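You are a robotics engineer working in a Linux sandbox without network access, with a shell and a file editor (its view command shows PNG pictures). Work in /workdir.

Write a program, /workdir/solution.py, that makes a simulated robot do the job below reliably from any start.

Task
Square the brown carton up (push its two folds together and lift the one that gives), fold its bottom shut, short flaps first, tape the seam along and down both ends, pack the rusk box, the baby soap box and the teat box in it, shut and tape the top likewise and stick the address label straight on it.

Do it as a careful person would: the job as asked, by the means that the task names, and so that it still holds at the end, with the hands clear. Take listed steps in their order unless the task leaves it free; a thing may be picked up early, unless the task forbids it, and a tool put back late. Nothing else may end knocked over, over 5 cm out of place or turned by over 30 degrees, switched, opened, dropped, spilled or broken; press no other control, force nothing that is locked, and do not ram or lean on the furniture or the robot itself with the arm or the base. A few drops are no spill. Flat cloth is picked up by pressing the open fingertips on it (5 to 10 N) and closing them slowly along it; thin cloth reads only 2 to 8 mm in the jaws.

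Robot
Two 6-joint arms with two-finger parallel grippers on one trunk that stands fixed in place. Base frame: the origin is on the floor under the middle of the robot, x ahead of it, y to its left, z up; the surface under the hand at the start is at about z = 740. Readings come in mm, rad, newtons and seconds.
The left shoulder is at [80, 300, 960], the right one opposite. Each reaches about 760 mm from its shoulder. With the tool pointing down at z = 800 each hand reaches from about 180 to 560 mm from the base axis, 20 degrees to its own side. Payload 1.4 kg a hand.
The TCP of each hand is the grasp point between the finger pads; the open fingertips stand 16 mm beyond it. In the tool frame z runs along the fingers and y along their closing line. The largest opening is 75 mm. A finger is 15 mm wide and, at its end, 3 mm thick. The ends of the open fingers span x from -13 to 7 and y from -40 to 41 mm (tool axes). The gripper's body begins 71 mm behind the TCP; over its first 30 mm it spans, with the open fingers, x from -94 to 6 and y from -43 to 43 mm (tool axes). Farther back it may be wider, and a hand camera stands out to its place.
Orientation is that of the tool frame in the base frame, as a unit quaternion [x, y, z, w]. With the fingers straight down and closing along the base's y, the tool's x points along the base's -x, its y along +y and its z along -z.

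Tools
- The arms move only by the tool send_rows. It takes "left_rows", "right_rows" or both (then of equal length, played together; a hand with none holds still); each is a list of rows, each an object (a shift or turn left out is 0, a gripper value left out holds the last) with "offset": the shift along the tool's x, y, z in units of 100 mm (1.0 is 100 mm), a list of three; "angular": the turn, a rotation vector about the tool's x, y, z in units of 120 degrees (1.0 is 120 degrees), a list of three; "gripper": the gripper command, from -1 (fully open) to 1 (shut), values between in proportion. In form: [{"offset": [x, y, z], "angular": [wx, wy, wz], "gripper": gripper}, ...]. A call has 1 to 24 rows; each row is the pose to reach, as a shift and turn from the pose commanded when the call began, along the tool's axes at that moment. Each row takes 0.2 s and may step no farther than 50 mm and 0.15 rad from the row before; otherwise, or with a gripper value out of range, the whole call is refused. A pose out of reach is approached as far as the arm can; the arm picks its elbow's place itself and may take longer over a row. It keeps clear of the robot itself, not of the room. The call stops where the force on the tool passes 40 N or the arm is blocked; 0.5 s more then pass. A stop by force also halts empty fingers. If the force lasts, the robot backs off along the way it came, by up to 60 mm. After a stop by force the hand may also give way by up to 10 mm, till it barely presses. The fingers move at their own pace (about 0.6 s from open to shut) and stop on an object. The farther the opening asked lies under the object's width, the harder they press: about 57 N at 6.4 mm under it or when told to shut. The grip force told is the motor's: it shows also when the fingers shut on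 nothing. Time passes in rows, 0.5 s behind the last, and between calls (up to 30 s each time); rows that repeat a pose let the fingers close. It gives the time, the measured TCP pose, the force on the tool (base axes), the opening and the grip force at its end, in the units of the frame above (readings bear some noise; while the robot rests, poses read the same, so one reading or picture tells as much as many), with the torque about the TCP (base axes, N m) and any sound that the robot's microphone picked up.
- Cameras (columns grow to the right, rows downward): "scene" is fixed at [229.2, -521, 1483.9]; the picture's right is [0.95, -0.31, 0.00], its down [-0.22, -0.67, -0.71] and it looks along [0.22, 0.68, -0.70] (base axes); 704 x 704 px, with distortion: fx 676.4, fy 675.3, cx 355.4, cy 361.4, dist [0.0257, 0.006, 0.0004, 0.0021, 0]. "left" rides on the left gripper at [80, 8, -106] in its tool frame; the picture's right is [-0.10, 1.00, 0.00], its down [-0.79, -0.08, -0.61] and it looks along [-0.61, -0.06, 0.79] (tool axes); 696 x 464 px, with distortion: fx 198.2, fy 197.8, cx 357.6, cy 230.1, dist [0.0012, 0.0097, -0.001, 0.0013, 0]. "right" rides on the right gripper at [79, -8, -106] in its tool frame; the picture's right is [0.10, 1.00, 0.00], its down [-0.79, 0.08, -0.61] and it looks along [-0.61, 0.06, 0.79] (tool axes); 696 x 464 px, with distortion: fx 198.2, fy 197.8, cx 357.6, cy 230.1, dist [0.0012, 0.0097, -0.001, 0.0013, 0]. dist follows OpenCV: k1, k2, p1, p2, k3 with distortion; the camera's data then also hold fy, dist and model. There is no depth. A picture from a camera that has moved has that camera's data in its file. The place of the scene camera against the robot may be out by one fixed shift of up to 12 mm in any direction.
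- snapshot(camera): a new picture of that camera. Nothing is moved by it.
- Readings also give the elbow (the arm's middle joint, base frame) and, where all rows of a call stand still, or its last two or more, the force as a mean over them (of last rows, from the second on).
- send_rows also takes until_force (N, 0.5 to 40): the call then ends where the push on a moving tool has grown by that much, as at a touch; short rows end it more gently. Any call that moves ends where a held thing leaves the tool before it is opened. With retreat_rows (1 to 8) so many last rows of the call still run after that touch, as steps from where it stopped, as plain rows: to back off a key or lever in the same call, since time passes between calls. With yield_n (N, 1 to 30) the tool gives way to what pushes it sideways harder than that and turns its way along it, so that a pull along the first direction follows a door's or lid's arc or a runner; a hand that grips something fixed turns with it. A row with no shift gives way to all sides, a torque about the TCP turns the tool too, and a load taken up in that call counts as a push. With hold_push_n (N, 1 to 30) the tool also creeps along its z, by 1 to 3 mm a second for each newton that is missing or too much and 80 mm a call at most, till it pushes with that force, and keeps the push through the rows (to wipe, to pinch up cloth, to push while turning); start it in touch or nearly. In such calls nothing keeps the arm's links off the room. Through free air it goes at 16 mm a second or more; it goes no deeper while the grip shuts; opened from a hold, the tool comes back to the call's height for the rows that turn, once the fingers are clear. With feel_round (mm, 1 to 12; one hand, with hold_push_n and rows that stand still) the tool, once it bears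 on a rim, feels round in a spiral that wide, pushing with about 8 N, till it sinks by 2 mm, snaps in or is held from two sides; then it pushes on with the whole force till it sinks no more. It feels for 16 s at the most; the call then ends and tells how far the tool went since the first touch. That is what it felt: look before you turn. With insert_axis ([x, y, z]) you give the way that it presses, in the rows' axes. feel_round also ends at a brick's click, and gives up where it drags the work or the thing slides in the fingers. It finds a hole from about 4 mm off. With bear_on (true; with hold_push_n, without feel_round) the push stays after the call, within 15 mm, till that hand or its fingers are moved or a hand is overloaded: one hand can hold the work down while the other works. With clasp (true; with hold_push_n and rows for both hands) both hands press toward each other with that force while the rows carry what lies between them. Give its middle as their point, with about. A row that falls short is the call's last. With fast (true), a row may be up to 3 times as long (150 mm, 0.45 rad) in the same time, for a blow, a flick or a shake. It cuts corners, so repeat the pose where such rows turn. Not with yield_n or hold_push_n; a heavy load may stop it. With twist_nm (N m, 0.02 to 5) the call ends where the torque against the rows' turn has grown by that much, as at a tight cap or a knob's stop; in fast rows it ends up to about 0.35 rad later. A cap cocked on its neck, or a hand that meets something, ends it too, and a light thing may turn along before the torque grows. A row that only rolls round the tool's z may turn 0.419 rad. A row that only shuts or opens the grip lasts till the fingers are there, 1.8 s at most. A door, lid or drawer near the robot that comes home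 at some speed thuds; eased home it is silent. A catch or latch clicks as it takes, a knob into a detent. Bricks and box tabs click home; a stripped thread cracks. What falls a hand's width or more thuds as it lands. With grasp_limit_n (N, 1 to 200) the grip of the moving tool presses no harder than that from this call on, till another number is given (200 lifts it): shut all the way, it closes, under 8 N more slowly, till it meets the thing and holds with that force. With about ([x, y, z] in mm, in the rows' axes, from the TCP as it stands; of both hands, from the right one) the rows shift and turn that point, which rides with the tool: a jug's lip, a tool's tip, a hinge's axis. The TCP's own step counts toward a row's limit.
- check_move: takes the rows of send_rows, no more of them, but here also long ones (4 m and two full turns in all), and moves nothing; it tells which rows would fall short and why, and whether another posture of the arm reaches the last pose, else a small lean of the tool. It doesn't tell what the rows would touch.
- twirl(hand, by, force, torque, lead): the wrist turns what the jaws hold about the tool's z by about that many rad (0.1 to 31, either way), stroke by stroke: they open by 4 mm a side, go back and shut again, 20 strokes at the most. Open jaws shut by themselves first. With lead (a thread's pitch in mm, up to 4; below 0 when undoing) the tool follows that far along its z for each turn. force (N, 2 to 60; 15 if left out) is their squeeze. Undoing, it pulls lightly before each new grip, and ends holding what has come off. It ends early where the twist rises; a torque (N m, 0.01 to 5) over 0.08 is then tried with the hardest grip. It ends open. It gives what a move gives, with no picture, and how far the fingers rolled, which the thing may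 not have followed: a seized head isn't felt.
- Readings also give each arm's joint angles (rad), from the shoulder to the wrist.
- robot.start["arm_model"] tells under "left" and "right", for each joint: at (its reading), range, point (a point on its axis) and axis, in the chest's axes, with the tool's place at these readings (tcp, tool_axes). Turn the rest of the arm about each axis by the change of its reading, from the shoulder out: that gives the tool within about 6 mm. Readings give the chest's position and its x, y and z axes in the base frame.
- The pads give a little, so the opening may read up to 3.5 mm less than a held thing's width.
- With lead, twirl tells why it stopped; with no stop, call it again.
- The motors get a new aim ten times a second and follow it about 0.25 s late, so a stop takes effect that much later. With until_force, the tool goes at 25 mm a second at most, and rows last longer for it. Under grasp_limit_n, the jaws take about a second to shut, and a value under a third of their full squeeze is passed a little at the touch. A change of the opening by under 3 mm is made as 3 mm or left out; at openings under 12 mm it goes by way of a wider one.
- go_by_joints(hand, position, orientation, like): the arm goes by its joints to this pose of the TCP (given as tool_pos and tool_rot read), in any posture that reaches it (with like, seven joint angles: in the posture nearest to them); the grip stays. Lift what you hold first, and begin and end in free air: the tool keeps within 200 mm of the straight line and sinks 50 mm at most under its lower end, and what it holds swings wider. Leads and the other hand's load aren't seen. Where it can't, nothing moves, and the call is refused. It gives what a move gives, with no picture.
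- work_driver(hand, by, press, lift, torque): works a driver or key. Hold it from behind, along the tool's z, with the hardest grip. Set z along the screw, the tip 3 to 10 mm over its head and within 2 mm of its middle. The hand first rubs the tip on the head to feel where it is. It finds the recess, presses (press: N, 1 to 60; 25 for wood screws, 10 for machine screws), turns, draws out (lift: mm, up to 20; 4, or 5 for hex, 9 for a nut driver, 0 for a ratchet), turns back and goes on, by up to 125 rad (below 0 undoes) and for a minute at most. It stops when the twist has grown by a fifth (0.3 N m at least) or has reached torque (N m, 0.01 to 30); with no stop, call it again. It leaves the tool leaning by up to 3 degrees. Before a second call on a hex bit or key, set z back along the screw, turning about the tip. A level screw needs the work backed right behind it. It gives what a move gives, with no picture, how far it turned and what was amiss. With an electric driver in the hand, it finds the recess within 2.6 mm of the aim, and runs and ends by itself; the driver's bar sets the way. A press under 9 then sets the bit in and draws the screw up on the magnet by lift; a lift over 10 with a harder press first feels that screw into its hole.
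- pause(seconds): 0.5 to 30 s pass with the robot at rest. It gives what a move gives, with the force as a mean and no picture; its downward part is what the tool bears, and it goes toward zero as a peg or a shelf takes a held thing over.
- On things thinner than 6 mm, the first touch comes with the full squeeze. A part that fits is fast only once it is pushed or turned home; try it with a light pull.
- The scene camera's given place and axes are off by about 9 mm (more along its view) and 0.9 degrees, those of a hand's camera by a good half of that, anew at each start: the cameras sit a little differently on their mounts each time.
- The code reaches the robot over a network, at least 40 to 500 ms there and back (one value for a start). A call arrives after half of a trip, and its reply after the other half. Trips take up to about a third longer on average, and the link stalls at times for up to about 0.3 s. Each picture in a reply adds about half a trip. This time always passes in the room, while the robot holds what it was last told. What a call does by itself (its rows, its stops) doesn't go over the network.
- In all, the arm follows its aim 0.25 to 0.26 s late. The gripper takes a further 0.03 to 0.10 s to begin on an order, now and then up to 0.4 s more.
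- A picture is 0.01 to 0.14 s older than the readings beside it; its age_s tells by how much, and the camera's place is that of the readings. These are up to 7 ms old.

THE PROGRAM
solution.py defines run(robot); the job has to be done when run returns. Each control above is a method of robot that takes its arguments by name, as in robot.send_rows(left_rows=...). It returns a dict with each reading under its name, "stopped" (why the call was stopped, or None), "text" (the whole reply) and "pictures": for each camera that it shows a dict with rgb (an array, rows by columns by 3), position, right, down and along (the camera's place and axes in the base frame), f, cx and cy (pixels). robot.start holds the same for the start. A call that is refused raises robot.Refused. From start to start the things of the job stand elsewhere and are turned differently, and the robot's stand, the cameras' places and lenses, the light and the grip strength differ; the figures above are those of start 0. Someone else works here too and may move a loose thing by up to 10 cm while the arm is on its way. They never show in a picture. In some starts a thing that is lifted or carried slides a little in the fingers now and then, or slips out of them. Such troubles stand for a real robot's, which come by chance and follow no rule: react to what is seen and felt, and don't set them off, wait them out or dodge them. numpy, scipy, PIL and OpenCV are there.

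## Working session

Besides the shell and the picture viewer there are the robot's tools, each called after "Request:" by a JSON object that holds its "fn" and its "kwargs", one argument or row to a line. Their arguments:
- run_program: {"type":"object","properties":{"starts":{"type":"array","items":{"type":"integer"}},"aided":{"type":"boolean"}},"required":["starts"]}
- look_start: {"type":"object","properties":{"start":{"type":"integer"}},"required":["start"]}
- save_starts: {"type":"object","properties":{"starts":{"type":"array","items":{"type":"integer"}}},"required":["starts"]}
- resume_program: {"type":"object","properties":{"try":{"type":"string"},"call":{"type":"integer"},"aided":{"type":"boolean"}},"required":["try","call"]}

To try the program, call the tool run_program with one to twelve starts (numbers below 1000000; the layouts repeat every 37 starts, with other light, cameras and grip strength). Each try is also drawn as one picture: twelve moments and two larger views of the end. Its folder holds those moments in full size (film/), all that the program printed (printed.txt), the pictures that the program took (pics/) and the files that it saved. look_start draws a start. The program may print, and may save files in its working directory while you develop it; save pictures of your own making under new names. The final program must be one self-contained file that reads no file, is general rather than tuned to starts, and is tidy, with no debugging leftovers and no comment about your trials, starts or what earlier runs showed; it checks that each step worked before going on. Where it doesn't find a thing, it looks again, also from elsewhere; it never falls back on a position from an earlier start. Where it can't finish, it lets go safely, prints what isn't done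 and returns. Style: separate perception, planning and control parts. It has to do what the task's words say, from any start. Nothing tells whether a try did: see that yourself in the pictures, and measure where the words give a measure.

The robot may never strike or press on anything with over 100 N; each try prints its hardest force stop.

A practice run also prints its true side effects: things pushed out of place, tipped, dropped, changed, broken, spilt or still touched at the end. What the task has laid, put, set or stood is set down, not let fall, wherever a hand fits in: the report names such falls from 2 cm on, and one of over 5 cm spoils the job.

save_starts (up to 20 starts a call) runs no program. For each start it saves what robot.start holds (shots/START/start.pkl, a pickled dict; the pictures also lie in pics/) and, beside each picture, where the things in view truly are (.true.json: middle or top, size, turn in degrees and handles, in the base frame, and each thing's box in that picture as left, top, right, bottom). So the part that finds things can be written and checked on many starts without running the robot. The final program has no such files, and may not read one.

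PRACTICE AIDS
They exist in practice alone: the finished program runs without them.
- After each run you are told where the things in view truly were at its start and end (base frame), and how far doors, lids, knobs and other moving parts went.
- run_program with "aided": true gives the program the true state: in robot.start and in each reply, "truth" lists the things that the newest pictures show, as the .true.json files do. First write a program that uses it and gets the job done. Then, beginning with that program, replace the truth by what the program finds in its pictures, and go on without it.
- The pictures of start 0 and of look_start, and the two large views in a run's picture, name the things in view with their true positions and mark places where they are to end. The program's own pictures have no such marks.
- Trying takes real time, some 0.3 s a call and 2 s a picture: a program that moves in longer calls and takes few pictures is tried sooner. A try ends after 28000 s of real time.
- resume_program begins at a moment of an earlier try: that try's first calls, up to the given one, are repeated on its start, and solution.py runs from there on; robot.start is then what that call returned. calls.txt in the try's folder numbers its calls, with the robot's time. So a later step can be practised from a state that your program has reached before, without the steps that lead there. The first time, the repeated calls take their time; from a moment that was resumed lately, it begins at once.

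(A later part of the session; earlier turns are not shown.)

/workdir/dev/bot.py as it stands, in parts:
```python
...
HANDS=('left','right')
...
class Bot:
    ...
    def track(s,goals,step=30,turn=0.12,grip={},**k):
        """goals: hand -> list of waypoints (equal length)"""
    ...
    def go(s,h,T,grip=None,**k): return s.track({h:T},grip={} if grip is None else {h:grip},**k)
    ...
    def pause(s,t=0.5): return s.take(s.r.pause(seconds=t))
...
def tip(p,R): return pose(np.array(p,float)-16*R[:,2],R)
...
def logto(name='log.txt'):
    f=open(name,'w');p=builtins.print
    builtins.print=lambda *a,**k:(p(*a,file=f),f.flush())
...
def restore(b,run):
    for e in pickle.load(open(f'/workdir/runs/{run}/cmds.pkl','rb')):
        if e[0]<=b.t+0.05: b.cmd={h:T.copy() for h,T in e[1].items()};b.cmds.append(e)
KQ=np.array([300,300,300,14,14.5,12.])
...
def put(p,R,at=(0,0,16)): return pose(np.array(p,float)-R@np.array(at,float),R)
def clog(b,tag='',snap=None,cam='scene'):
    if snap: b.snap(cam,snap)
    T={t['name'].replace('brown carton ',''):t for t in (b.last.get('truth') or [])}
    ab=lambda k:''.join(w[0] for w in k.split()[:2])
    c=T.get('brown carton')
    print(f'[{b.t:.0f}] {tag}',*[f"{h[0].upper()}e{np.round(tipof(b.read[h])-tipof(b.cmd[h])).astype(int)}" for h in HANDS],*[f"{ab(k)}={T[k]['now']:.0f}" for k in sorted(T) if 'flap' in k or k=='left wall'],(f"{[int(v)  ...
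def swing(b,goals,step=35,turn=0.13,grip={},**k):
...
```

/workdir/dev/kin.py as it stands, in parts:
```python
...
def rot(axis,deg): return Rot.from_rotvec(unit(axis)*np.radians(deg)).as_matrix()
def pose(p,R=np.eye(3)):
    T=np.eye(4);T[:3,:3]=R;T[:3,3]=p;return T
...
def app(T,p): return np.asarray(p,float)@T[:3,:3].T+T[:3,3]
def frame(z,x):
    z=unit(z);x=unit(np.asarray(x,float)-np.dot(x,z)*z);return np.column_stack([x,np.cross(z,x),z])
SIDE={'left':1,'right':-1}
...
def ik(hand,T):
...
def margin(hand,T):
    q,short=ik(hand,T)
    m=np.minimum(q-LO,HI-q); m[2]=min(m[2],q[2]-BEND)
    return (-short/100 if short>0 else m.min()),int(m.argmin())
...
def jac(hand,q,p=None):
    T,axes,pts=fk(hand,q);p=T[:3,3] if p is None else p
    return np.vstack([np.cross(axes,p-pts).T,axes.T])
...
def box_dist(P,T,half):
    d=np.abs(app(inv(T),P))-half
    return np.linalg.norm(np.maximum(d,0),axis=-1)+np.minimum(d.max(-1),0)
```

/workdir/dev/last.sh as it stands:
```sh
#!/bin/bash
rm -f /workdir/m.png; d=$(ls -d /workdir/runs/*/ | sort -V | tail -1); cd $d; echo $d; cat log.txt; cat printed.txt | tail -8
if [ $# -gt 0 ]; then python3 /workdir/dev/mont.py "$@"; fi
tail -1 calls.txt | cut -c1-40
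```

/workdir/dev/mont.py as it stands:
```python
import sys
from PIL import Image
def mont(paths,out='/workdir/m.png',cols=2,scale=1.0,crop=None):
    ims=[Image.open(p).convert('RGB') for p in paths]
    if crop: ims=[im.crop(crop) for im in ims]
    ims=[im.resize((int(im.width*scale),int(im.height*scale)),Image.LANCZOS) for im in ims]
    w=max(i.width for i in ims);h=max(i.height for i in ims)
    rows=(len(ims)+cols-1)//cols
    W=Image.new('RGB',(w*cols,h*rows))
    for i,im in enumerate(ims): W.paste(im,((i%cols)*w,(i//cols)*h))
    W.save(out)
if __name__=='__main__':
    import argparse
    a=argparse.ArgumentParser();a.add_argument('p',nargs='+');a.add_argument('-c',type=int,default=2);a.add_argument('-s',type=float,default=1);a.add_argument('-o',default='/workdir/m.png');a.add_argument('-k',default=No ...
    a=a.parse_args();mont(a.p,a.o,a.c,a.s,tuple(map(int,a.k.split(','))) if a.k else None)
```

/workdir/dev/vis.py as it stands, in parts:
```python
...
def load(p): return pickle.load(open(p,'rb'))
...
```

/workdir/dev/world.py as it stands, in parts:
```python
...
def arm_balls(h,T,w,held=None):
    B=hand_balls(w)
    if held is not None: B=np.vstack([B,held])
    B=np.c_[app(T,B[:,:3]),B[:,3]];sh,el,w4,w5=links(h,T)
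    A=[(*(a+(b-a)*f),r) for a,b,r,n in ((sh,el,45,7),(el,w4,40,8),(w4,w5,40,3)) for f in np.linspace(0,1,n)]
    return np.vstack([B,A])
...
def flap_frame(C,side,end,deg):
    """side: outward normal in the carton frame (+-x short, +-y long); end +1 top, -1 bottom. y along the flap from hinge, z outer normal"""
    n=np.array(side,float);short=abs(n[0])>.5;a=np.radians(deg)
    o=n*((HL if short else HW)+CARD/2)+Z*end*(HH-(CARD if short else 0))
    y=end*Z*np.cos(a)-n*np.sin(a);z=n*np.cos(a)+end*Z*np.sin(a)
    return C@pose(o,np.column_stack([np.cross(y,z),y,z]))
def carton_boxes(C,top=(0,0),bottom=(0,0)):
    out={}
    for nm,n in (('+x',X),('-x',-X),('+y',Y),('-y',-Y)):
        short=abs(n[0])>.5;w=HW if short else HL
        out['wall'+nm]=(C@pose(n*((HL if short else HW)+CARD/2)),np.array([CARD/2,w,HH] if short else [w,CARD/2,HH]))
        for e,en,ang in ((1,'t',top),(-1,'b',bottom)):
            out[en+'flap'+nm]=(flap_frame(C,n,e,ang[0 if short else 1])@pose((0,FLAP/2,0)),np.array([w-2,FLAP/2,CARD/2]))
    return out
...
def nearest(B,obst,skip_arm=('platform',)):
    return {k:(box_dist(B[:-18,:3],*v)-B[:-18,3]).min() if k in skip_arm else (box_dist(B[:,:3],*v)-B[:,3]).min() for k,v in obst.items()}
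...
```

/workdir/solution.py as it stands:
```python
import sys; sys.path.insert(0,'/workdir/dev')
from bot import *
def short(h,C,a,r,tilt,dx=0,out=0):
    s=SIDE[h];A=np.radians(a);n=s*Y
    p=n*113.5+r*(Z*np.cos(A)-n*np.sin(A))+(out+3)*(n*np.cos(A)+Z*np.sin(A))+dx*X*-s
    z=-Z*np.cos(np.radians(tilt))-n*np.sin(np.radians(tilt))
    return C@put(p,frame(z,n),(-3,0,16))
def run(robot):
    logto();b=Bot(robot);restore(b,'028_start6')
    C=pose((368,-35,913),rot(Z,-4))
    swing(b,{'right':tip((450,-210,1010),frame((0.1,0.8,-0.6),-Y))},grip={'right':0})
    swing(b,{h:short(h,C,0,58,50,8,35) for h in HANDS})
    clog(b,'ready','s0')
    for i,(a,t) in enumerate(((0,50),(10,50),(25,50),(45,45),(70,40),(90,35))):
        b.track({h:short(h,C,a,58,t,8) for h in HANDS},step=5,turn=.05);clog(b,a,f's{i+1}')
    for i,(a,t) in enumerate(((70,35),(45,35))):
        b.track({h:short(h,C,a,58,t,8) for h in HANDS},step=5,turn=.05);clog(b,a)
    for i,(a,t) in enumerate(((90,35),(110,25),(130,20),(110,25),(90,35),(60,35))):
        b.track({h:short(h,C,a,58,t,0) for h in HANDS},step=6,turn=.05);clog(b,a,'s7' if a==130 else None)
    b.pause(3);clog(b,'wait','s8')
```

View /workdir/m.png

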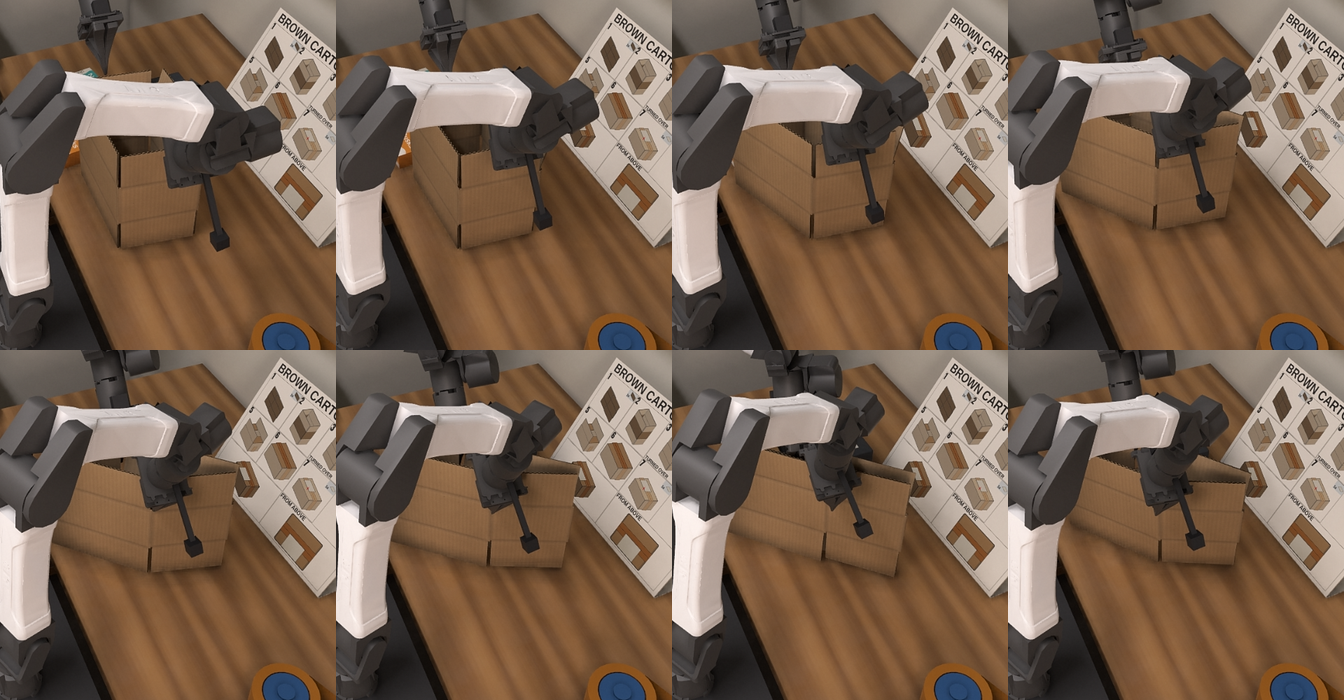

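```bash
cd /workdir
cat >> dev/bot.py <<'E'
def flap_pinch(C,side,end,deg,a=0,off=0,s=1,d=50):
    """tool in the flap's plane; a = in-plane tilt toward flap x, off = along hinge"""
    F=C@flap_frame(np.eye(4),side,end,deg);A=np.radians(a)
    z=-Y*np.cos(A)+X*np.sin(A)
    return F@tip((off,d,0),frame(z,s*np.cross(Z,z)))
def upside(x,y,yaw=-90): return pose((x,y,866.5),rot(Z,yaw)@rot(X,180))
E
cat > /tmp/a.py <<'E'
import sys; sys.path.insert(0,'/workdir/dev')
from bot import *
C=pose((370,-40,866.5),rot(Z,-90))
for nm,side in (('left',-X),('right',X),('front',-Y),('back',Y)):
  for h in HANDS:
    res=[]
    for a in range(-60,61,15):
      for off in ((-35,0,35) if nm in HANDS else (-70,-35,0,35,70)):
        for s in (1,-1):
          ok=[]
          for deg in range(0,91,10):
            T=flap_pinch(C,side,1,deg,a,off,s);m=margin(h,T)[0]
            ob=carton_boxes(C,top=(0,0) if nm in HANDS else (75,0));key={'left':'-x','right':'+x','front':'-y','back':'+y'}[nm]
            del ob['tflap'+key]
            B=arm_balls(h,T,4);c=min(nearest(B,ob).values());F=flap_frame(C,side,1,deg)@pose((0,38,0))
            own=(box_dist(B[B[:,3]>0,:3],F,np.array([73 if nm in HANDS else 108,38,2]))-B[B[:,3]>0,3]).min()
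            ok.append(m>.08 and c>8 and own>5)
          i0=ok.index(True) if True in ok else 9
          if i0<=1:
            n=i0
            while n<10 and ok[n]: n+=1
            res.append((10*(n-1),-10*i0,a,off,s))
    print(nm,h,sorted(res)[::-1][:6])
E
python3 /tmp/a.py
```

```text
left left [(40, 0, -45, -35, 1), (30, 0, -45, 0, 1), (20, 0, -30, 0, 1), (20, 0, -30, -35, 1), (10, 0, -15, 35, 1), (10, 0, -15, 0, 1)]
left right [(50, 0, -30, 0, 1), (40, 0, -45, -35, 1), (40, -10, -15, 35, 1), (40, -10, -15, 0, 1), (30, 0, -30, -35, 1), (30, 0, -45, 0, 1)]
right left [(50, -10, 30, 0, -1), (40, -10, 45, 35, -1), (30, 0, 45, 0, -1), (30, -10, 30, 35, -1), (10, 0, 60, 35, -1), (10, -10, 30, -35, -1)]
right right [(40, 0, 45, 35, -1), (40, 0, 30, 0, -1), (30, 0, 45, 0, -1), (30, 0, 30, 35, -1), (20, 0, 15, 35, -1), (20, 0, 15, 0, -1)]
front left [(40, 0, 60, 0, -1), (40, 0, 60, -35, -1), (40, 0, 60, -70, -1), (40, 0, 45, 0, -1), (40, 0, 45, -35, -1), (40, 0, 45, -70, -1)]
front right [(40, 0, -45, 35, -1), (40, 0, -60, 70, -1), (40, 0, -60, 35, 1), (40, 0, -60, 35, -1), (40, 0, -60, 0, 1), (30, 0, -45, 70, 1)]
back left [(60, 0, -45, 70, -1), (40, 0, -30, 70, 1), (40, 0, -30, 35, 1), (40, 0, -30, 0, 1), (40, 0, -45, 70, 1), (40, 0, -45, 35, 1)]
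back right [(60, 0, 60, -70, 1), (60, 0, 45, -70, 1), (60, 0, 30, -70, 1), (50, 0, 45, -35, 1), (40, 0, 60, 0, -1), (40, 0, 60, -35, 1)]
```

```bash
cd /workdir; cat >> dev/bot.py <<'E'
def ramp(C,side,deg,lam,r=None,P=(-22,-12),off=0,yaw=0,press=0):
    """finger's tapered edge on the flap's free edge (r None) or tip on its face at r; lam = lean inward"""
    F=C@flap_frame(np.eye(4),side,1,deg);n=C[:3,:3]@np.array(side,float);L=np.radians(lam)
    R=rot(Z,yaw)@frame(-Z*np.cos(L)+n*np.sin(L),n)
    if r is None: return put(app(F,(off,76,1.75))-Z*press,R,(P[0],0,P[1]))
    return put(app(F,(off,r,1.75))-Z*press,R,(-4,0,16))
E
cat > /tmp/a.py <<'E'
import sys; sys.path.insert(0,'/workdir/dev')
from bot import *
C=pose((370,-40,866.5),rot(Z,-90))
for nm,side in (('left',-X),('right',X),('front',-Y),('back',Y)):
  for h in HANDS:
    for yaw in (-40,-20,0,20,40):
      out=[margin(h,ramp(C,side,*k,yaw=yaw)) for k in ((-10,30),(30,30),(60,30,55),(90,10,58),(130,-10,58))]
      if min(m[0] for m in out)>-.25: print(nm,h,yaw,*[f'{m[0]:.2f}/{m[1]+1}' for m in out])
E
python3 /tmp/a.py
```

```text
left left -40 0.17/4 0.05/4 0.04/4 0.20/4 0.38/4
left right 20 0.07/6 0.18/6 0.28/6 0.20/6 0.04/6
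left right 40 -0.01/4 0.03/4 0.07/4 0.20/4 0.25/4
right left -20 -0.04/6 0.02/6 0.11/6 0.06/6 -0.09/4
right right 20 0.11/4 0.01/4 0.00/4 0.25/4 0.51/4
right right 40 0.34/4 0.27/4 0.27/4 0.36/4 0.37/6
front left 20 -0.18/4 -0.05/4 -0.19/4 -0.10/4 0.36/4
front left 40 0.13/4 -0.01/4 -0.03/4 0.11/4 0.29/4
front right -40 0.13/4 0.03/4 0.02/4 0.23/4 0.46/4
back left 20 0.09/6 0.19/6 0.29/6 0.21/6 0.03/4
back right -40 0.10/4 0.20/4 0.24/4 0.29/4 0.28/6
back right -20 -0.04/6 0.06/6 0.16/6 0.09/6 -0.07/6
```

```bash
cd /workdir; python3 - <<'E'
s=open('dev/bot.py').read()
s=s.replace("off=0,yaw=0,press=0):","off=0,yaw=0,press=0,fw=0):").replace("R=rot(Z,yaw)@frame(-Z*np.cos(L)+n*np.sin(L),n)","R=rot(F[:3,1]*0+n,fw)@rot(Z,yaw)@frame(-Z*np.cos(L)+n*np.sin(L),n)")
open('dev/bot.py','w').write(s)
E
cat > /tmp/a.py <<'E'
import sys; sys.path.insert(0,'/workdir/dev')
from bot import *
C=pose((370,-40,866.5),rot(Z,-90))
for nm,side in (('left',-X),('right',X),('front',-Y),('back',Y)):
  for h in HANDS:
    res=[]
    for yaw in (-40,-20,0,20,40):
     for fw in (-30,-15,0,15,30):
      out=[margin(h,ramp(C,side,*k,yaw=yaw,fw=fw)) for k in ((-10,30),(30,30),(60,30,55),(90,10,58),(130,-10,58))]
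      if min(m[0] for m in out)>.1: res.append((abs(yaw)+abs(fw),yaw,fw,round(float(min(m[0] for m in out)),2)))
    print(nm,h,[r[1:] for r in sorted(res)[:6]])
E
python3 /tmp/a.py
```

```text
left left [(-20, -30, 0.11), (-40, -15, 0.25), (-40, -30, 0.44)]
left right [(40, -15, 0.27), (40, -30, 0.27)]
right left [(-40, 30, 0.15)]
right right [(0, 30, 0.2), (20, 15, 0.22), (40, 0, 0.27), (20, 30, 0.41), (40, 15, 0.43), (40, 30, 0.47)]
front left [(40, 15, 0.24), (40, 30, 0.47)]
front right [(-40, -15, 0.17), (-40, -30, 0.28)]
back left [(40, -30, 0.31)]
back right [(-40, 15, 0.19), (-40, 30, 0.11)]
```

```bash
cd /workdir; cat > solution.py <<'E'
import sys; sys.path.insert(0,'/workdir/dev')
from bot import *
def run(robot):
    logto();b=Bot(robot);restore(b,'028_start6')
    R=rot(Z,-95);C=pose(np.array((366,-147,866.5))-R@(111.75,0,0),R)
    swing(b,{'right':tip((450,-210,1010),frame((0.1,0.8,-0.6),-Y))},grip={'right':0})
    b.obst.update(carton_boxes(pose((368,-35,866.5),rot(Z,-91))));del b.obst['tflap+x']
    k=dict(yaw=25,fw=15,off=-10)
    swing(b,{'right':pose([0,-15,25])@ramp(C,X,-10,25,**k)})
    clog(b,'ready','s0')
    for i,(a,l,r) in enumerate(((-5,30,None),(10,30,None),(25,30,None),(45,30,None),(65,25,55),(90,10,58),(60,10,58),(30,10,58),(60,10,58),(90,10,58),(110,0,58),(130,-10,58),(100,0,58),(60,0,58))):
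        b.go('right',ramp(C,X,a,l,r,**k),step=5,turn=.05);clog(b,a,f's{i+1}' if i in (1,2,3,4,5,7,11) else None)
    b.pause(3);clog(b,'wait','s9')
E
python3 dev/dry.py 028_start6 80
```

```text
line 12 m0.28 {'r:tflap-y': 6}
line 12 m0.23 {'r:tflap-y': 7}
line 12 m0.20 {'r:tflap-y': 6}
line 12 m0.19 {'r:tflap-y': -1}
line 12 m0.20 {'r:tflap-y': -2}
line 12 m0.30 {'r:tflap-y': -2}
line 12 m0.40 {'r:tflap-y': -1}
line 12 m0.36 {'r:tflap-y': 2}
line 12 m0.37 {'r:tflap-y': 2}
line 12 m0.42 {'r:tflap-y': -1}
line 12 m0.53 {'r:tflap-y': 0}
line 12 m0.70 {'r:tflap-y': -3}
line 12 m0.63 {'r:tflap-y': -2}
line 12 m0.49 {'r:tflap-y': 0}
dry ok t 172 lowest margin 0.189
```

```bash
cd /workdir; sed -i 's/off=-10/off=8/' solution.py; python3 dev/dry.py 028_start6 80
```

```text
line 12 m0.30 {'r:tflap-y': 1}
line 12 m0.25 {'r:tflap-y': 2}
line 12 m0.22 {'r:tflap-y': 3}
line 12 m0.21 {'r:tflap-y': 2}
line 12 m0.21 {'r:tflap-y': -1}
line 12 m0.30 {'r:tflap-y': 0}
line 12 m0.41 {'r:tflap-y': 1}
line 12 m0.36 {'r:tflap-y': 6}
line 12 m0.37 {'r:tflap-y': 3}
line 12 m0.42 {'r:tflap-y': 1}
line 12 m0.53 {'r:tflap-y': -1}
line 12 m0.69 {'r:tflap-y': -2}
line 12 m0.62 {'r:tflap-y': -2}
line 12 m0.48 {'r:tflap-y': 0}
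dry ok t 172 lowest margin 0.189
```

Request:
{"fn": "resume_program", "kwargs": {
  "try": "028_start6",
  "call": 80,
  "aided": true
}}

```text
start 6: the program ran to its end; ended at 176 s after 26 calls; force stops 0; side effects: none; picture: runs/032_start6/film.png
truly, at the start (base frame, mm): brown carton middle [386.0, -45.0, 742.0], turned -90.0 degrees; rusk box middle [286.0, 178.0, 760.0], turned -86.0 degrees; brown carton inside top [341.0, -45.0, 818.0], turned -90.0 degrees; baby soap box middle [391.0, 177.0, 756.0], turned -88.0 degrees; teat box middle [388.0, 361.0, 760.0], turned -171.0 degrees; address label middle [520.0, 190.0, 815.0], turned -90.0 degrees; brown carton left bottom flap middle [301.0, -10.0, 748.0], turned to 0.0 degrees (shut 90.0, open 0.0); brown carton front bottom flap middle [297.0, -45.0, 742.0], turned to 0.0 degrees (shut 90.0, open 0.0); brown carton left wall middle [386.0, -10.0, 748.0], turned to 2.0 degrees (shut 90.0, open 0.0); brown carton back bottom flap middle [297.0, -195.0, 751.0], turned to 0.0 degrees (shut 90.0, open 0.0); brown carton back wall middle [386.0, -195.0, 751.0], turned to 178.0 degrees (shut 90.0, open 0.0); brown carton left top flap middle [471.0, -10.0, 748.0], turned to 0.0 degrees (shut 90.0, open 0.0); brown carton right bottom flap middle [301.0, -230.0, 744.0], turned to -0.0 degrees (shut 90.0, open 0.0); brown carton front top flap middle [475.0, -45.0, 742.0], turned to 0.0 degrees (shut 90.0, open 0.0); brown carton right wall middle [386.0, -230.0, 744.0], turned to 2.0 degrees (shut 90.0, open 0.0); label feeder middle [546.0, 190.0, 777.0], turned -90.0 degrees
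truly, at the end (base frame, mm): brown carton middle [287.0, 14.0, 866.0], turned -91.0 degrees; rusk box middle [284.0, 188.0, 760.0], turned -85.0 degrees; baby soap box middle [391.0, 177.0, 756.0], turned -88.0 degrees; teat box middle [388.0, 361.0, 760.0], turned -171.0 degrees; address label middle [520.0, 190.0, 815.0], turned -90.0 degrees; brown carton right bottom flap middle [365.0, -82.0, 943.0], turned to 38.5 degrees (shut 90.0, open 0.0); brown carton right wall middle [362.0, -106.0, 866.0], turned to 84.7 degrees (shut 90.0, open 0.0); brown carton left bottom flap middle [366.0, 118.0, 951.0], turned to 0.0 degrees (shut 90.0, open 0.0); brown carton left wall middle [366.0, 118.0, 866.0], turned to 84.7 degrees (shut 90.0, open 0.0); brown carton back bottom flap middle [450.0, -2.0, 954.0], turned to -14.6 degrees (shut 90.0, open 0.0); brown carton front bottom flap middle [287.0, 14.0, 955.0], turned to -1.5 degrees (shut 90.0, open 0.0); brown carton back wall middle [440.0, -2.0, 866.0], turned to 95.3 degrees (shut 90.0, open 0.0); brown carton left top flap middle [365.0, 117.0, 781.0], turned to 1.1 degrees (shut 90.0, open 0.0); brown carton right top flap middle [362.0, -106.0, 781.0], turned to -0.0 degrees (shut 90.0, open 0.0); brown carton back top flap middle [436.0, -2.0, 778.0], turned to 6.5 degrees (shut 90.0, open 0.0); brown carton front top flap middle [289.0, 14.0, 778.0], turned to 2.0 degrees (shut 90.0, open 0.0)
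truly, parts that move: brown carton left bottom flap turns from 90 (shut) to 0 (open) degrees: 0 at the start, 0 to 0 on the way, 0 at the end; brown carton front bottom flap turns from 90 (shut) to 0 (open) degrees: 0 at the start, -2 to 1.2 on the way, -1.5 at the end; brown carton left wall turns from 90 (shut) to 0 (open) degrees: 2 at the start, 2 to 84.7 on the way, 84.7 at the end; brown carton back bottom flap turns from 90 (shut) to 0 (open) degrees: 0 at the start, -14.6 to 0 on the way, -14.6 at the end; brown carton back wall turns from 90 (shut) to 0 (open) degrees: 178 at the start, 95.3 to 178 on the way, 95.3 at the end; brown carton left top flap turns from 90 (shut) to 0 (open) degrees: 0 at the start, 0 to 1.1 on the way, 1.1 at the end; brown carton right bottom flap turns from 90 (shut) to 0 (open) degrees: -0 at the start, -0.1 to 73.1 on the way, 38.5 at the end; brown carton front top flap turns from 90 (shut) to 0 (open) degrees: 0 at the start, 0 to 2 on the way, 2 at the end
```

```bash
cd /workdir; dev/last.sh s0.png s2.png s3.png s4.png s5.png s6.png s8.png s9.png -c 4 -s 0.7 -k 170,150,650,650
```

```text
/workdir/runs/032_start6/
[136] ready Le[ 0 -1  0] Re[ 0  3 -2] bb=-15 fb=1 ft=1 lb=0 lt=1 lw=81 rb=-0 rt=-0 [292, -22, 866] y-91 t90
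[139] -5 Le[ 0 -1  0] Re[ 0 -1  4] bb=-15 fb=1 ft=1 lb=0 lt=1 lw=81 rb=-0 rt=-0 [293, -22, 866] y-91 t90
[141] 10 Le[ 0 -1  0] Re[ 0 -2  5] bb=-15 bt=-0 fb=1 ft=1 lb=0 lt=1 lw=78 rb=6 rt=-0 [295, -12, 866] y-91 t90
[143] 25 Le[ 0 -1  0] Re[ 0 -6 10] bb=-15 fb=1 ft=1 lb=0 lt=1 lw=78 rb=12 rt=-0 [295, -6, 866] y-91 t90
[146] 45 Le[ 0 -1  0] Re[ 4 -6 16] bb=-15 bt=0 fb=1 lb=0 lt=1 lw=78 rb=32 rt=-0 [295, -7, 866] y-91 t90
[149] 65 Le[ 0 -1  0] Re[ 8 -1  9] bb=-15 bt=-1 fb=1 lb=0 lt=1 lw=81 rb=57 rt=-0 [284, -6, 866] y-92 t89
[152] 90 Le[ 0 -1  0] Re[  1 -13   8] bb=-15 bt=-0 fb=1 lb=0 lt=1 lw=82 rb=62 rt=-0 [285, 4, 866] y-93 t90
[155] 60 Le[ 0 -1  0] Re[ 1 -2  0] bb=-15 bt=-0 fb=1 lb=0 lt=1 lw=85 rb=43 rt=-0 [287, 11, 866] y-92 t90
[157] 30 Le[ 0 -1  0] Re[1 2 0] bb=-15 fb=1 ft=1 lb=0 lt=1 lw=84 rb=32 rt=-0 [287, 11, 866] y-92 t90
[160] 60 Le[ 0 -1  0] Re[0 0 3] bb=-15 bt=-0 fb=1 lb=0 lt=1 lw=84 rb=39 rt=-0 [287, 11, 866] y-92 t90
[162] 90 Le[ 0 -1  0] Re[ 1 -4  7] bb=-15 bt=-0 fb=1 lb=0 lt=1 lw=84 rb=60 rt=-0 [287, 12, 866] y-92 t90
[164] 110 Le[ 0 -1  0] Re[18 -9 22] bb=-15 bt=10 fb=0 lb=0 lt=1 lw=84 rb=60 rt=-0 [300, 10, 866] y-91 t90
[166] 130 Le[ 0 -1  0] Re[32 -1 29] bb=-15 bt=19 fb=-2 lb=0 lt=1 lw=84 rb=73 rt=-0 [309, 6, 867] y-89 t92
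[169] 100 Le[ 0 -1  0] Re[15 -9 13] bb=-15 bt=9 fb=-2 lb=0 lt=1 lw=83 rb=58 rt=-0 [294, 8, 866] y-89 t90
[171] 60 Le[ 0 -1  0] Re[1 0 0] bb=-15 bt=6 fb=-2 lb=0 lt=1 lw=85 rb=38 rt=-0 [287, 14, 866] y-91 t90
[175] wait Le[ 0 -1  0] Re[1 0 0] bb=-15 bt=6 fb=-2 lb=0 lt=1 lw=85 rb=38 rt=-0 [287, 14, 866] y-91 t90
106 175.7 s snapshot
```

View /workdir/m.png

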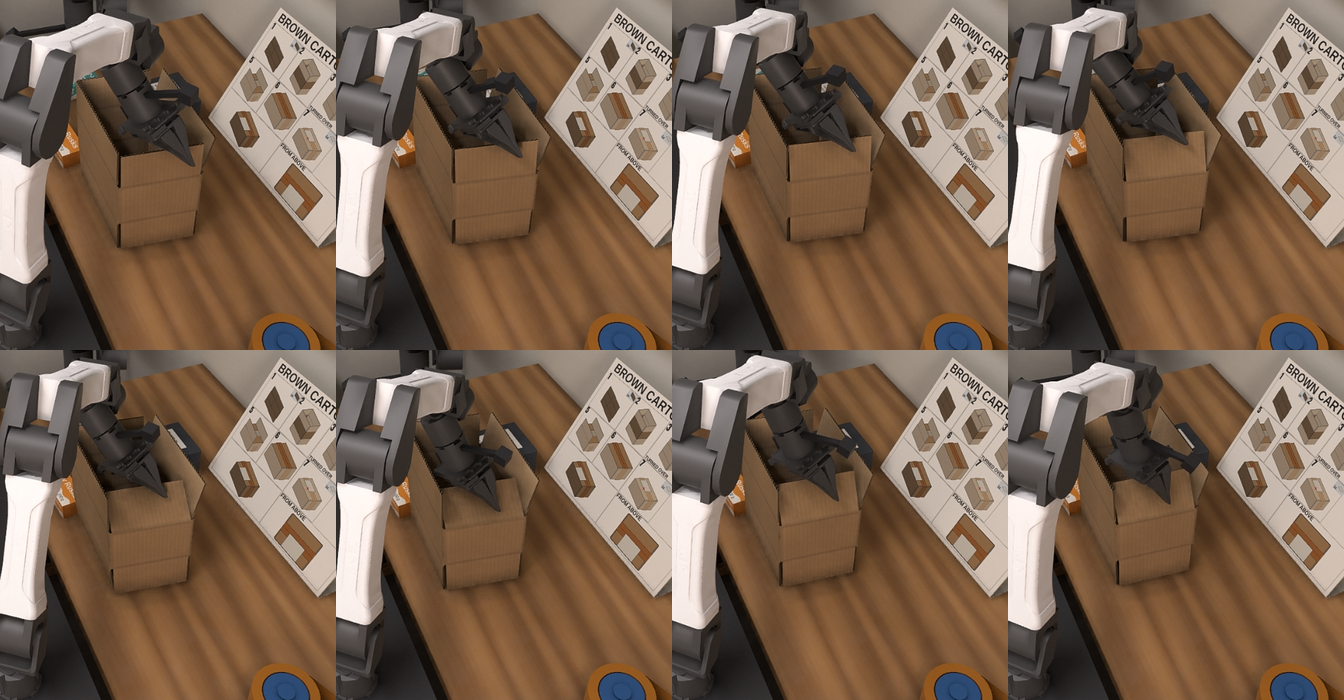

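```bash
cd /workdir; cat > /tmp/a.py <<'E'
import sys; sys.path.insert(0,'/workdir/dev')
from bot import *
for run,sl in (('032_start6',slice(1,None)),('028_start6',slice(3,None)),('031_start6',slice(1,6))):
  print(run)
  for e in pickle.load(open(f'runs/{run}/data.pkl','rb'))[sl]:
    cmd,read,q,F,Tq=e['right'];tau=(ik('right',cmd)[0]-q)*KQ
    J=jac('right',q,app(read,(-8,0,5)))[:3].T/1000;w=np.array([1,1,1,8,8,8.])
    f=np.linalg.lstsq(J*w[:,None],tau*w,rcond=None)[0]
    print(read[:3,3],'F',F,'tau',np.round(tau*10).astype(int),'f',f)
E
python3 /tmp/a.py
```

```text
032_start6
[ 381.1 -198.  1012.8] F [ 0.9  0.1 -0.6] tau [-17 -29  29  -1   1   0] f [ 1.7 -1.8 -1.3]
[ 381.1 -180.2  996.4] F [-2.9 -5.   0.9] tau [-13   1  19  -2  -2   0] f [ 2.5 -2.2 -4.5]
[ 383.2 -161.7  996.8] F [-2.6 -5.5  1.3] tau [-9 -5 21 -3 -4  0] f [ 1.4 -0.8 -3.9]
[ 385.  -146.7  995.7] F [-3.  -7.6  3.5] tau [ 1  2 32 -6 -5  0] f [ 1.7  0.3 -5.4]
[ 390.3 -124.7  987. ] F [-2.5 -4.2  9.4] tau [ -7  22  26  -5 -10   1] f [ 1.3 -1.2 -9. ]
[380.2 -96.4 962.5] F [4.  2.1 5.1] tau [-1  9 31  0 -7  1] f [-0.9 -1.2 -5.8]
[ 375.6 -102.3  939.2] F [1.9 2.5 5.8] tau [-7 -4 26 -7 -9 -1] f [ 0.6  3.  -6.2]
[ 374.9 -100.5  959.8] F [-0.2  0.4 -2.3] tau [ -7 -24   6  -1  -3  -1] f [-1.4  1.7  1.6]
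[ 373.6 -118.9  981. ] F [2.9 4.7 1.2] tau [-16 -25  23   0  -2  -1] f [-0.3  0.1 -0.6]
[374.3 -99.4 962.9] F [-2.9 -5.2  0. ] tau [-7  3 27 -2 -1  0] f [ 1.9 -0.9 -4.6]
[376.3 -94.4 937.9] F [ 0.8 -0.5  7.9] tau [-7 17 26 -3 -4  0] f [ 2.2 -0.5 -7.3]
[ 392.5 -103.9  932.3] F [-1.   1.6 19.2] tau [-27  43  56   1 -19   0] f [  1.2   2.3 -19.3]
[ 405.6 -109.   921.2] F [-6.2  2.7 33.9] tau [-24  85  72   9 -19   0] f [  3.2   4.1 -26.9]
[ 390.1 -101.8  934. ] F [-0.5 -5.8  7.9] tau [  7  25  25   2 -14   2] f [-2.5  3.4 -8.8]
[ 376.7 -101.9  959.6] F [-0.3  1.8 -2. ] tau [ -2 -20  22   0  -1   0] f [-0.6  0.5  0.5]
028_start6
[294.4 -87.2 943.2] F [-1.   1.2 -1.1] tau [ -4 -23  14   8  -2   3] f [-17.  -10.1   5.7]
[308.9 -88.6 979.3] F [-2.6 -0.5 -1.8] tau [-15   3  -4   8  -5   2] f [-6.3 -1.8  0.3]
[ 324.8  -86.2 1012. ] F [-3.1 -0.9 -2.2] tau [-14   0  12   8  -4   2] f [-4.3 -1.3 -0.4]
[ 337.9  -87.6 1038.6] F [-5.  -1.  -2.9] tau [-19   6  -9   4  -1   0] f [-1.6 -1.6  1.1]
[ 374.4  -92.4 1040. ] F [-3.1 -0.3 -2.2] tau [-15  27 -19   1  -3  -1] f [-0.9  1.4 -0.6]
[ 412.   -91.2 1025.1] F [-7.7 -0.1 -4.6] tau [-20  22 -32   3  -3  -1] f [-1.  -0.   1.8]
[ 441.3  -91.2 1006.4] F [-8.  -1.6 -4.1] tau [-16  10  -2   1  -3  -1] f [-0.5  0.7  0.3]
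[454.  -87.5 988.9] F [10.7  1.4  3. ] tau [-15 -20  40  -1   2  -1] f [ 0.9 -1.4  0. ]
[448.8 -86.8 985.4] F [7.  0.5 7.2] tau [ -2 -16  62  -2   4  -1] f [ 1.4 -0.1 -3.9]
[450.4 -88.7 981.6] F [5.1 0.5 3.2] tau [-8 -1 11  1  1  0] f [ 0.  -0.7 -0.5]
[ 448.8 -131.  1018.3] F [ 2.3  0.9 -0.3] tau [-11  19 -53   2  -1  -1] f [-0.5 -1.5  3. ]
031_start6
[ 364.4 -199.5  980. ] F [ 4.4 -2.   1.4] tau [-6 -9 17 -1  1  0] f [ 0.3 -0.3 -0.6]
[ 366.6 -164.7  979.8] F [-0.3 -0.7 -1.3] tau [ -6 -15  19  -1   1   0] f [ 0.3 -1.   0.4]
[ 366.3 -156.9  977.9] F [-2.  -2.1 -1.3] tau [-1 -8 15 -2 -1  0] f [ 0.6  1.1 -0.4]
[ 367.6 -142.1  974.9] F [-0.2 -1.8  1.9] tau [-3  0 13 -1 -1  0] f [ 0.6  1.6 -1.2]
[ 368.7 -123.7  966.1] F [-4.4 -2.7 -1.6] tau [-6  7  8 -1 -1 -1] f [ 0.3  1.6 -1.5]
```

```bash
cd /workdir
cat >> dev/bot.py <<'E'
def standing(b,up=1):
    """frame at the tube's middle, x toward the right short wall, z up; from truth"""
    T=b.truth;c=T['brown carton'];lw=T['left wall']['now'];d=rot(Z,c['yaw'])@X
    w=rot(Z,c['yaw']+(lw if up>0 else 180-lw))@X
    s=1 if d[1]<0 else -1
    return pose(np.array(c['centre'])+76.75*w*s+.5*Z,rot(Z,c['yaw']+(0 if s>0 else 180))),lw
E
cat > solution.py <<'E'
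import sys; sys.path.insert(0,'/workdir/dev')
from bot import *
SIDES={'left':-X,'right':X}
def both(C,a,l,r=None,fw=12,yaw=8,press=0,up=0):
    return {h:pose([0,0,up])@ramp(C,SIDES[h],a,l,r,P=(-38,-18),yaw=-SIDE[h]*yaw,fw=-SIDE[h]*fw,off=-SIDE[h]*8,press=press) for h in HANDS}
def run(robot):
    logto();b=Bot(robot);restore(b,'028_start6')
    C=pose((368,-35,866.5),rot(Z,-93))
    swing(b,{'right':tip((450,-210,1010),frame((0.1,0.8,-0.6),-Y))},grip={'right':0})
    b.obst.update(carton_boxes(C));del b.obst['tflap+x'],b.obst['tflap-x']
    swing(b,both(C,-25,-15,up=10))
    clog(b,'ready','s0')
    for i,(a,l,r,p) in enumerate(((-8,0,None,0),(10,0,None,2),(30,0,None,2),(55,-20,50,0),(90,-25,52,0),(125,-20,54,0),(150,-17,55,0),(170,-14,55,0),(140,-18,55,0),(100,-25,55,0),(60,-25,55,0))):
        b.track(both(C,a,l,r,press=p),step=5,turn=.05);clog(b,a,f's{i+1}' if i in (1,2,3,4,7) else None)
    b.track(both(C,0,-25,85));clog(b,'wait','s9')
E
python3 dev/dry.py 028_start6 80
```

```text
line 14 m0.39 {'arms': 7}
line 14 m0.39 {'arms': -43}
line 14 m0.42 {'arms': -36}
line 14 m0.63 {'arms': 2, 'l:tflap-y': 2}
line 14 m0.78 {'arms': -4, 'l:wall-x': 8, 'l:tflap-y': -2, 'r:tflap-y': 4}
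line 14 m0.84 {'arms': 0, 'l:wall-x': -2, 'l:tflap-y': -2, 'r:wall+x': -2, 'r:tflap-y': -1}
line 14 m0.87 {'l:wall-x': -2, 'l:wall-y': 8, 'l:tflap-y': -2, 'r:wall+x': -1, 'r:tflap-y': -2}
line 14 m0.86 {'arms': 5, 'l:wall-x': -2, 'l:wall-y': 9, 'l:tflap-y': -2, 'r:wall+x': -2, 'r:tflap-y': -2}
line 14 m0.81 {'arms': -3, 'l:wall-x': 1, 'l:tflap-y': -2, 'r:wall+x': 8, 'r:tflap-y': 4}
line 14 m0.67 {'arms': -1, 'l:tflap-y': -1}
dry ok t 164 lowest margin 0.189
```

```bash
cd /workdir; sed -i 's/fw=12,yaw=8/fw=0,yaw=0/; s/off=-SIDE\[h\]\*8,//; s/((-8,0,None,0),(10,0,None,2),(30,0,None,2),(55,-20,50,0)/((-8,-10,None,0),(8,-12,None,2),(22,-15,None,2),(45,-22,55,0),(65,-25,52,0)/; s/(150,-17,55,0),(170,-14,55,0)/(150,-17,55,0),(165,-14,55,0)/;s/(1,2,3,4,7)/(1,2,3,5,8)/' solution.py; python3 dev/dry.py 028_start6 80
```

```text
line 14 m0.60 {'arms': 5}
line 14 m0.64 {'arms': 8, 'l:wall-x': 0, 'r:wall+x': 0}
line 14 m0.64 {'l:wall-x': -1, 'r:wall+x': -1}
line 14 m0.64 {'arms': 9, 'l:wall-x': -1, 'r:wall+x': -1}
line 14 m0.63 {'arms': 10}
dry ok t 164 lowest margin 0.189
```

```bash
cd /workdir; sed -i 's/-Z\*press,R,(-4,0,16))/-Z*press,R,(np.interp(deg-lam,(80,130),(-6,6)),0,16))/' dev/bot.py; python3 dev/dry.py 028_start6 80
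```

```text
line 14 m0.53 {'arms': 3}
line 14 m0.59 {'arms': -13}
line 14 m0.62 {'arms': -11}
line 14 m0.63 {'arms': -1, 'l:wall-x': 0, 'r:wall+x': 0}
line 14 m0.63 {'arms': -11, 'l:wall-x': 3, 'r:wall+x': 3}
line 14 m0.62 {'arms': -8}
line 14 m0.49 {'arms': -2}
dry ok t 163 lowest margin 0.189
```

```bash
cd /workdir; sed -i 's/(90,-25,52,0),(125,-20,54,0),(150,-17,55,0),(165,-14,55,0),(140,-18,55,0),(100,-25,55,0)/(90,-30,52,0),(125,-28,54,0),(150,-20,55,0),(168,-14,55,0),(140,-23,55,0),(100,-30,55,0)/' solution.py; python3 dev/dry.py 028_start6 80
```

```text
line 14 m0.69 {'l:wall-x': 7, 'r:wall+x': 7}
line 14 m0.63 {'arms': 8, 'l:wall-x': -1, 'r:wall+x': -1}
line 14 m0.65 {'l:wall-x': 0, 'r:wall+x': 0}
dry ok t 164 lowest margin 0.189
```

Request:
{"fn": "resume_program", "kwargs": {
  "try": "028_start6",
  "call": 80,
  "aided": true
}}

```text
start 6: the program ran to its end; ended at 168 s after 22 calls; force stops 1, the hardest at 42 N; side effects: none; picture: runs/033_start6/film.png
truly, at the start (base frame, mm): brown carton middle [386.0, -45.0, 742.0], turned -90.0 degrees; rusk box middle [286.0, 178.0, 760.0], turned -86.0 degrees; brown carton inside top [341.0, -45.0, 818.0], turned -90.0 degrees; baby soap box middle [391.0, 177.0, 756.0], turned -88.0 degrees; teat box middle [388.0, 361.0, 760.0], turned -171.0 degrees; address label middle [520.0, 190.0, 815.0], turned -90.0 degrees; brown carton left bottom flap middle [301.0, -10.0, 748.0], turned to 0.0 degrees (shut 90.0, open 0.0); brown carton front bottom flap middle [297.0, -45.0, 742.0], turned to 0.0 degrees (shut 90.0, open 0.0); brown carton left wall middle [386.0, -10.0, 748.0], turned to 2.0 degrees (shut 90.0, open 0.0); brown carton back bottom flap middle [297.0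, -195.0, 751.0], turned to 0.0 degrees (shut 90.0, open 0.0); brown carton back wall middle [386.0, -195.0, 751.0], turned to 178.0 degrees (shut 90.0, open 0.0); brown carton left top flap middle [471.0, -10.0, 748.0], turned to 0.0 degrees (shut 90.0, open 0.0); brown carton right bottom flap middle [301.0, -230.0, 744.0], turned to -0.0 degrees (shut 90.0, open 0.0); brown carton front top flap middle [475.0, -45.0, 742.0], turned to 0.0 degrees (shut 90.0, open 0.0); brown carton right wall middle [386.0, -230.0, 744.0], turned to 2.0 degrees (shut 90.0, open 0.0); label feeder middle [546.0, 190.0, 777.0], turned -90.0 degrees
truly, at the end (base frame, mm): brown carton middle [304.0, -31.0, 866.0], turned -92.0 degrees; rusk box middle [286.0, 178.0, 760.0], turned -86.0 degrees; brown carton inside top [381.0, -33.0, 911.0], turned -92.0 degrees; baby soap box middle [391.0, 177.0, 756.0], turned -88.0 degrees; teat box middle [388.0, 361.0, 760.0], turned -171.0 degrees; address label middle [520.0, 190.0, 815.0], turned -90.0 degrees; brown carton left bottom flap middle [381.0, 38.0, 910.0], turned to 94.2 degrees (shut 90.0, open 0.0); brown carton right bottom flap middle [380.0, -110.0, 910.0], turned to 94.7 degrees (shut 90.0, open 0.0); brown carton left wall middle [384.0, 76.0, 866.0], turned to 87.4 degrees (shut 90.0, open 0.0); brown carton right wall middle [378.0, -148.0, 866.0], turned to 87.4 degrees (shut 90.0, open 0.0); brown carton front bottom flap middle [304.0, -31.0, 955.0], turned to -1.1 degrees (shut 90.0, open 0.0); brown carton back bottom flap middle [468.0, -42.0, 953.0], turned to -15.7 degrees (shut 90.0, open 0.0); brown carton back wall middle [457.0, -42.0, 866.0], turned to 92.6 degrees (shut 90.0, open 0.0); brown carton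 left top flap middle [384.0, 75.0, 781.0], turned to 1.3 degrees (shut 90.0, open 0.0); brown carton right top flap middle [377.0, -149.0, 781.0], turned to -1.4 degrees (shut 90.0, open 0.0); brown carton front top flap middle [301.0, -31.0, 778.0], turned to -4.2 degrees (shut 90.0, open 0.0)
truly, parts that move: brown carton left bottom flap turns from 90 (shut) to 0 (open) degrees: 0 at the start, 0 to 160.7 on the way, 94.2 at the end; brown carton front bottom flap turns from 90 (shut) to 0 (open) degrees: 0 at the start, -9.4 to 1.2 on the way, -1.1 at the end; brown carton left wall turns from 90 (shut) to 0 (open) degrees: 2 at the start, 2 to 87.7 on the way, 87.4 at the end; brown carton back bottom flap turns from 90 (shut) to 0 (open) degrees: 0 at the start, -16.9 to 0 on the way, -15.7 at the end; brown carton back wall turns from 90 (shut) to 0 (open) degrees: 178 at the start, 92.3 to 178 on the way, 92.6 at the end; brown carton left top flap turns from 90 (shut) to 0 (open) degrees: 0 at the start, 0 to 1.5 on the way, 1.3 at the end; brown carton right bottom flap turns from 90 (shut) to 0 (open) degrees: -0 at the start, -0 to 160.5 on the way, 94.7 at the end; brown carton front top flap turns from 90 (shut) to 0 (open) degrees: 0 at the start, -12.9 to 1 on the way, -4.2 at the end
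```

```bash
cd /workdir; dev/last.sh s2.png s3.png s4.png s6.png s9.png -c 3 -s 0.7 -k 170,150,650,650
```

```text
/workdir/runs/033_start6/
[136] ready Le[ 1  2 -1] Re[0 1 1] bb=-15 fb=1 lb=0 lt=1 lw=81 rb=-0 rt=-0 [292, -22, 866] y-91 t90
[139] -8 Le[0 0 0] Re[1 1 1] bb=-15 fb=1 ft=1 lb=0 lt=1 lw=81 rb=-0 rt=-0 [292, -22, 866] y-91 t90
[141] 8 Le[-1  4  1] Re[ 0 -2  2] bb=-15 fb=1 ft=1 lb=5 lt=1 lw=81 rb=3 rt=-0 [292, -23, 866] y-91 t90
[143] 22 Le[-2 10  2] Re[ 1 -5  2] bb=-15 fb=0 ft=1 lb=16 lt=1 lw=81 rb=15 rt=-0 [293, -23, 866] y-91 t90
[146] 45 Le[-2 18 -1] Re[ -5 -15  -2] bb=-15 fb=-0 ft=1 lb=25 lt=1 lw=84 rb=25 rt=-0 [291, -27, 866] y-91 t90
[148] 65 Le[-2 21  1] Re[ -6 -17  -1] bb=-15 fb=-3 ft=-0 lb=47 lt=1 lw=84 rb=51 rt=-0 [293, -27, 866] y-91 t90
[150] 90 Le[ 3 25  7] Re[ -1 -22   5] bb=-17 bt=5 fb=-9 lb=67 lt=1 lw=84 rb=75 rt=-0 [299, -27, 866] y-91 t90
STOP stopped in row 6 (right hand): the force on the tool passed its limit at 42 N (the readings are from after the stop); the commanded pose is now the measured one
[153] 125 Le[0 0 0] Re[0 0 0] bb=-16 bt=19 fb=-3 ft=-13 lb=69 lt=2 lw=86 rb=82 rt=-0 [318, -31, 865] y-91 t91
[156] 150 Le[-5 -9 -4] Re[-2 12 -3] bb=-16 fb=-1 ft=-4 lb=146 lt=1 lw=88 rb=147 rt=-1 [305, -31, 866] y-92 t90
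[158] 168 Le[ -7 -10  -7] Re[-1 14 -5] bt=9 fb=-1 ft=-4 lb=161 lt=1 lw=88 rb=160 rt=-1 [305, -31, 866] y-92 t90
[160] 140 Le[-7 -4 -8] Re[-4  7 -7] bb=-16 fb=-1 ft=-4 lb=144 lt=1 lw=88 rb=144 rt=-1 [305, -31, 866] y-92 t90
[163] 100 Le[-6 -1 -9] Re[-2  4 -7] bb=-16 fb=-1 ft=-4 lb=113 lt=1 lw=88 rb=111 rt=-1 [305, -31, 866] y-92 t90
[166] 60 Le[-7 -2 -8] Re[-3  3 -6] bb=-16 fb=-1 ft=-4 lb=94 lt=1 lw=87 rb=95 rt=-1 [304, -31, 866] y-92 t90
[167] wait Le[ -4   1 -10] Re[-2  2 -8] bb=-16 fb=-1 ft=-4 lb=94 lt=1 lw=87 rb=95 rt=-1 [304, -31, 866] y-92 t90
102 167.6 s snapshot
```

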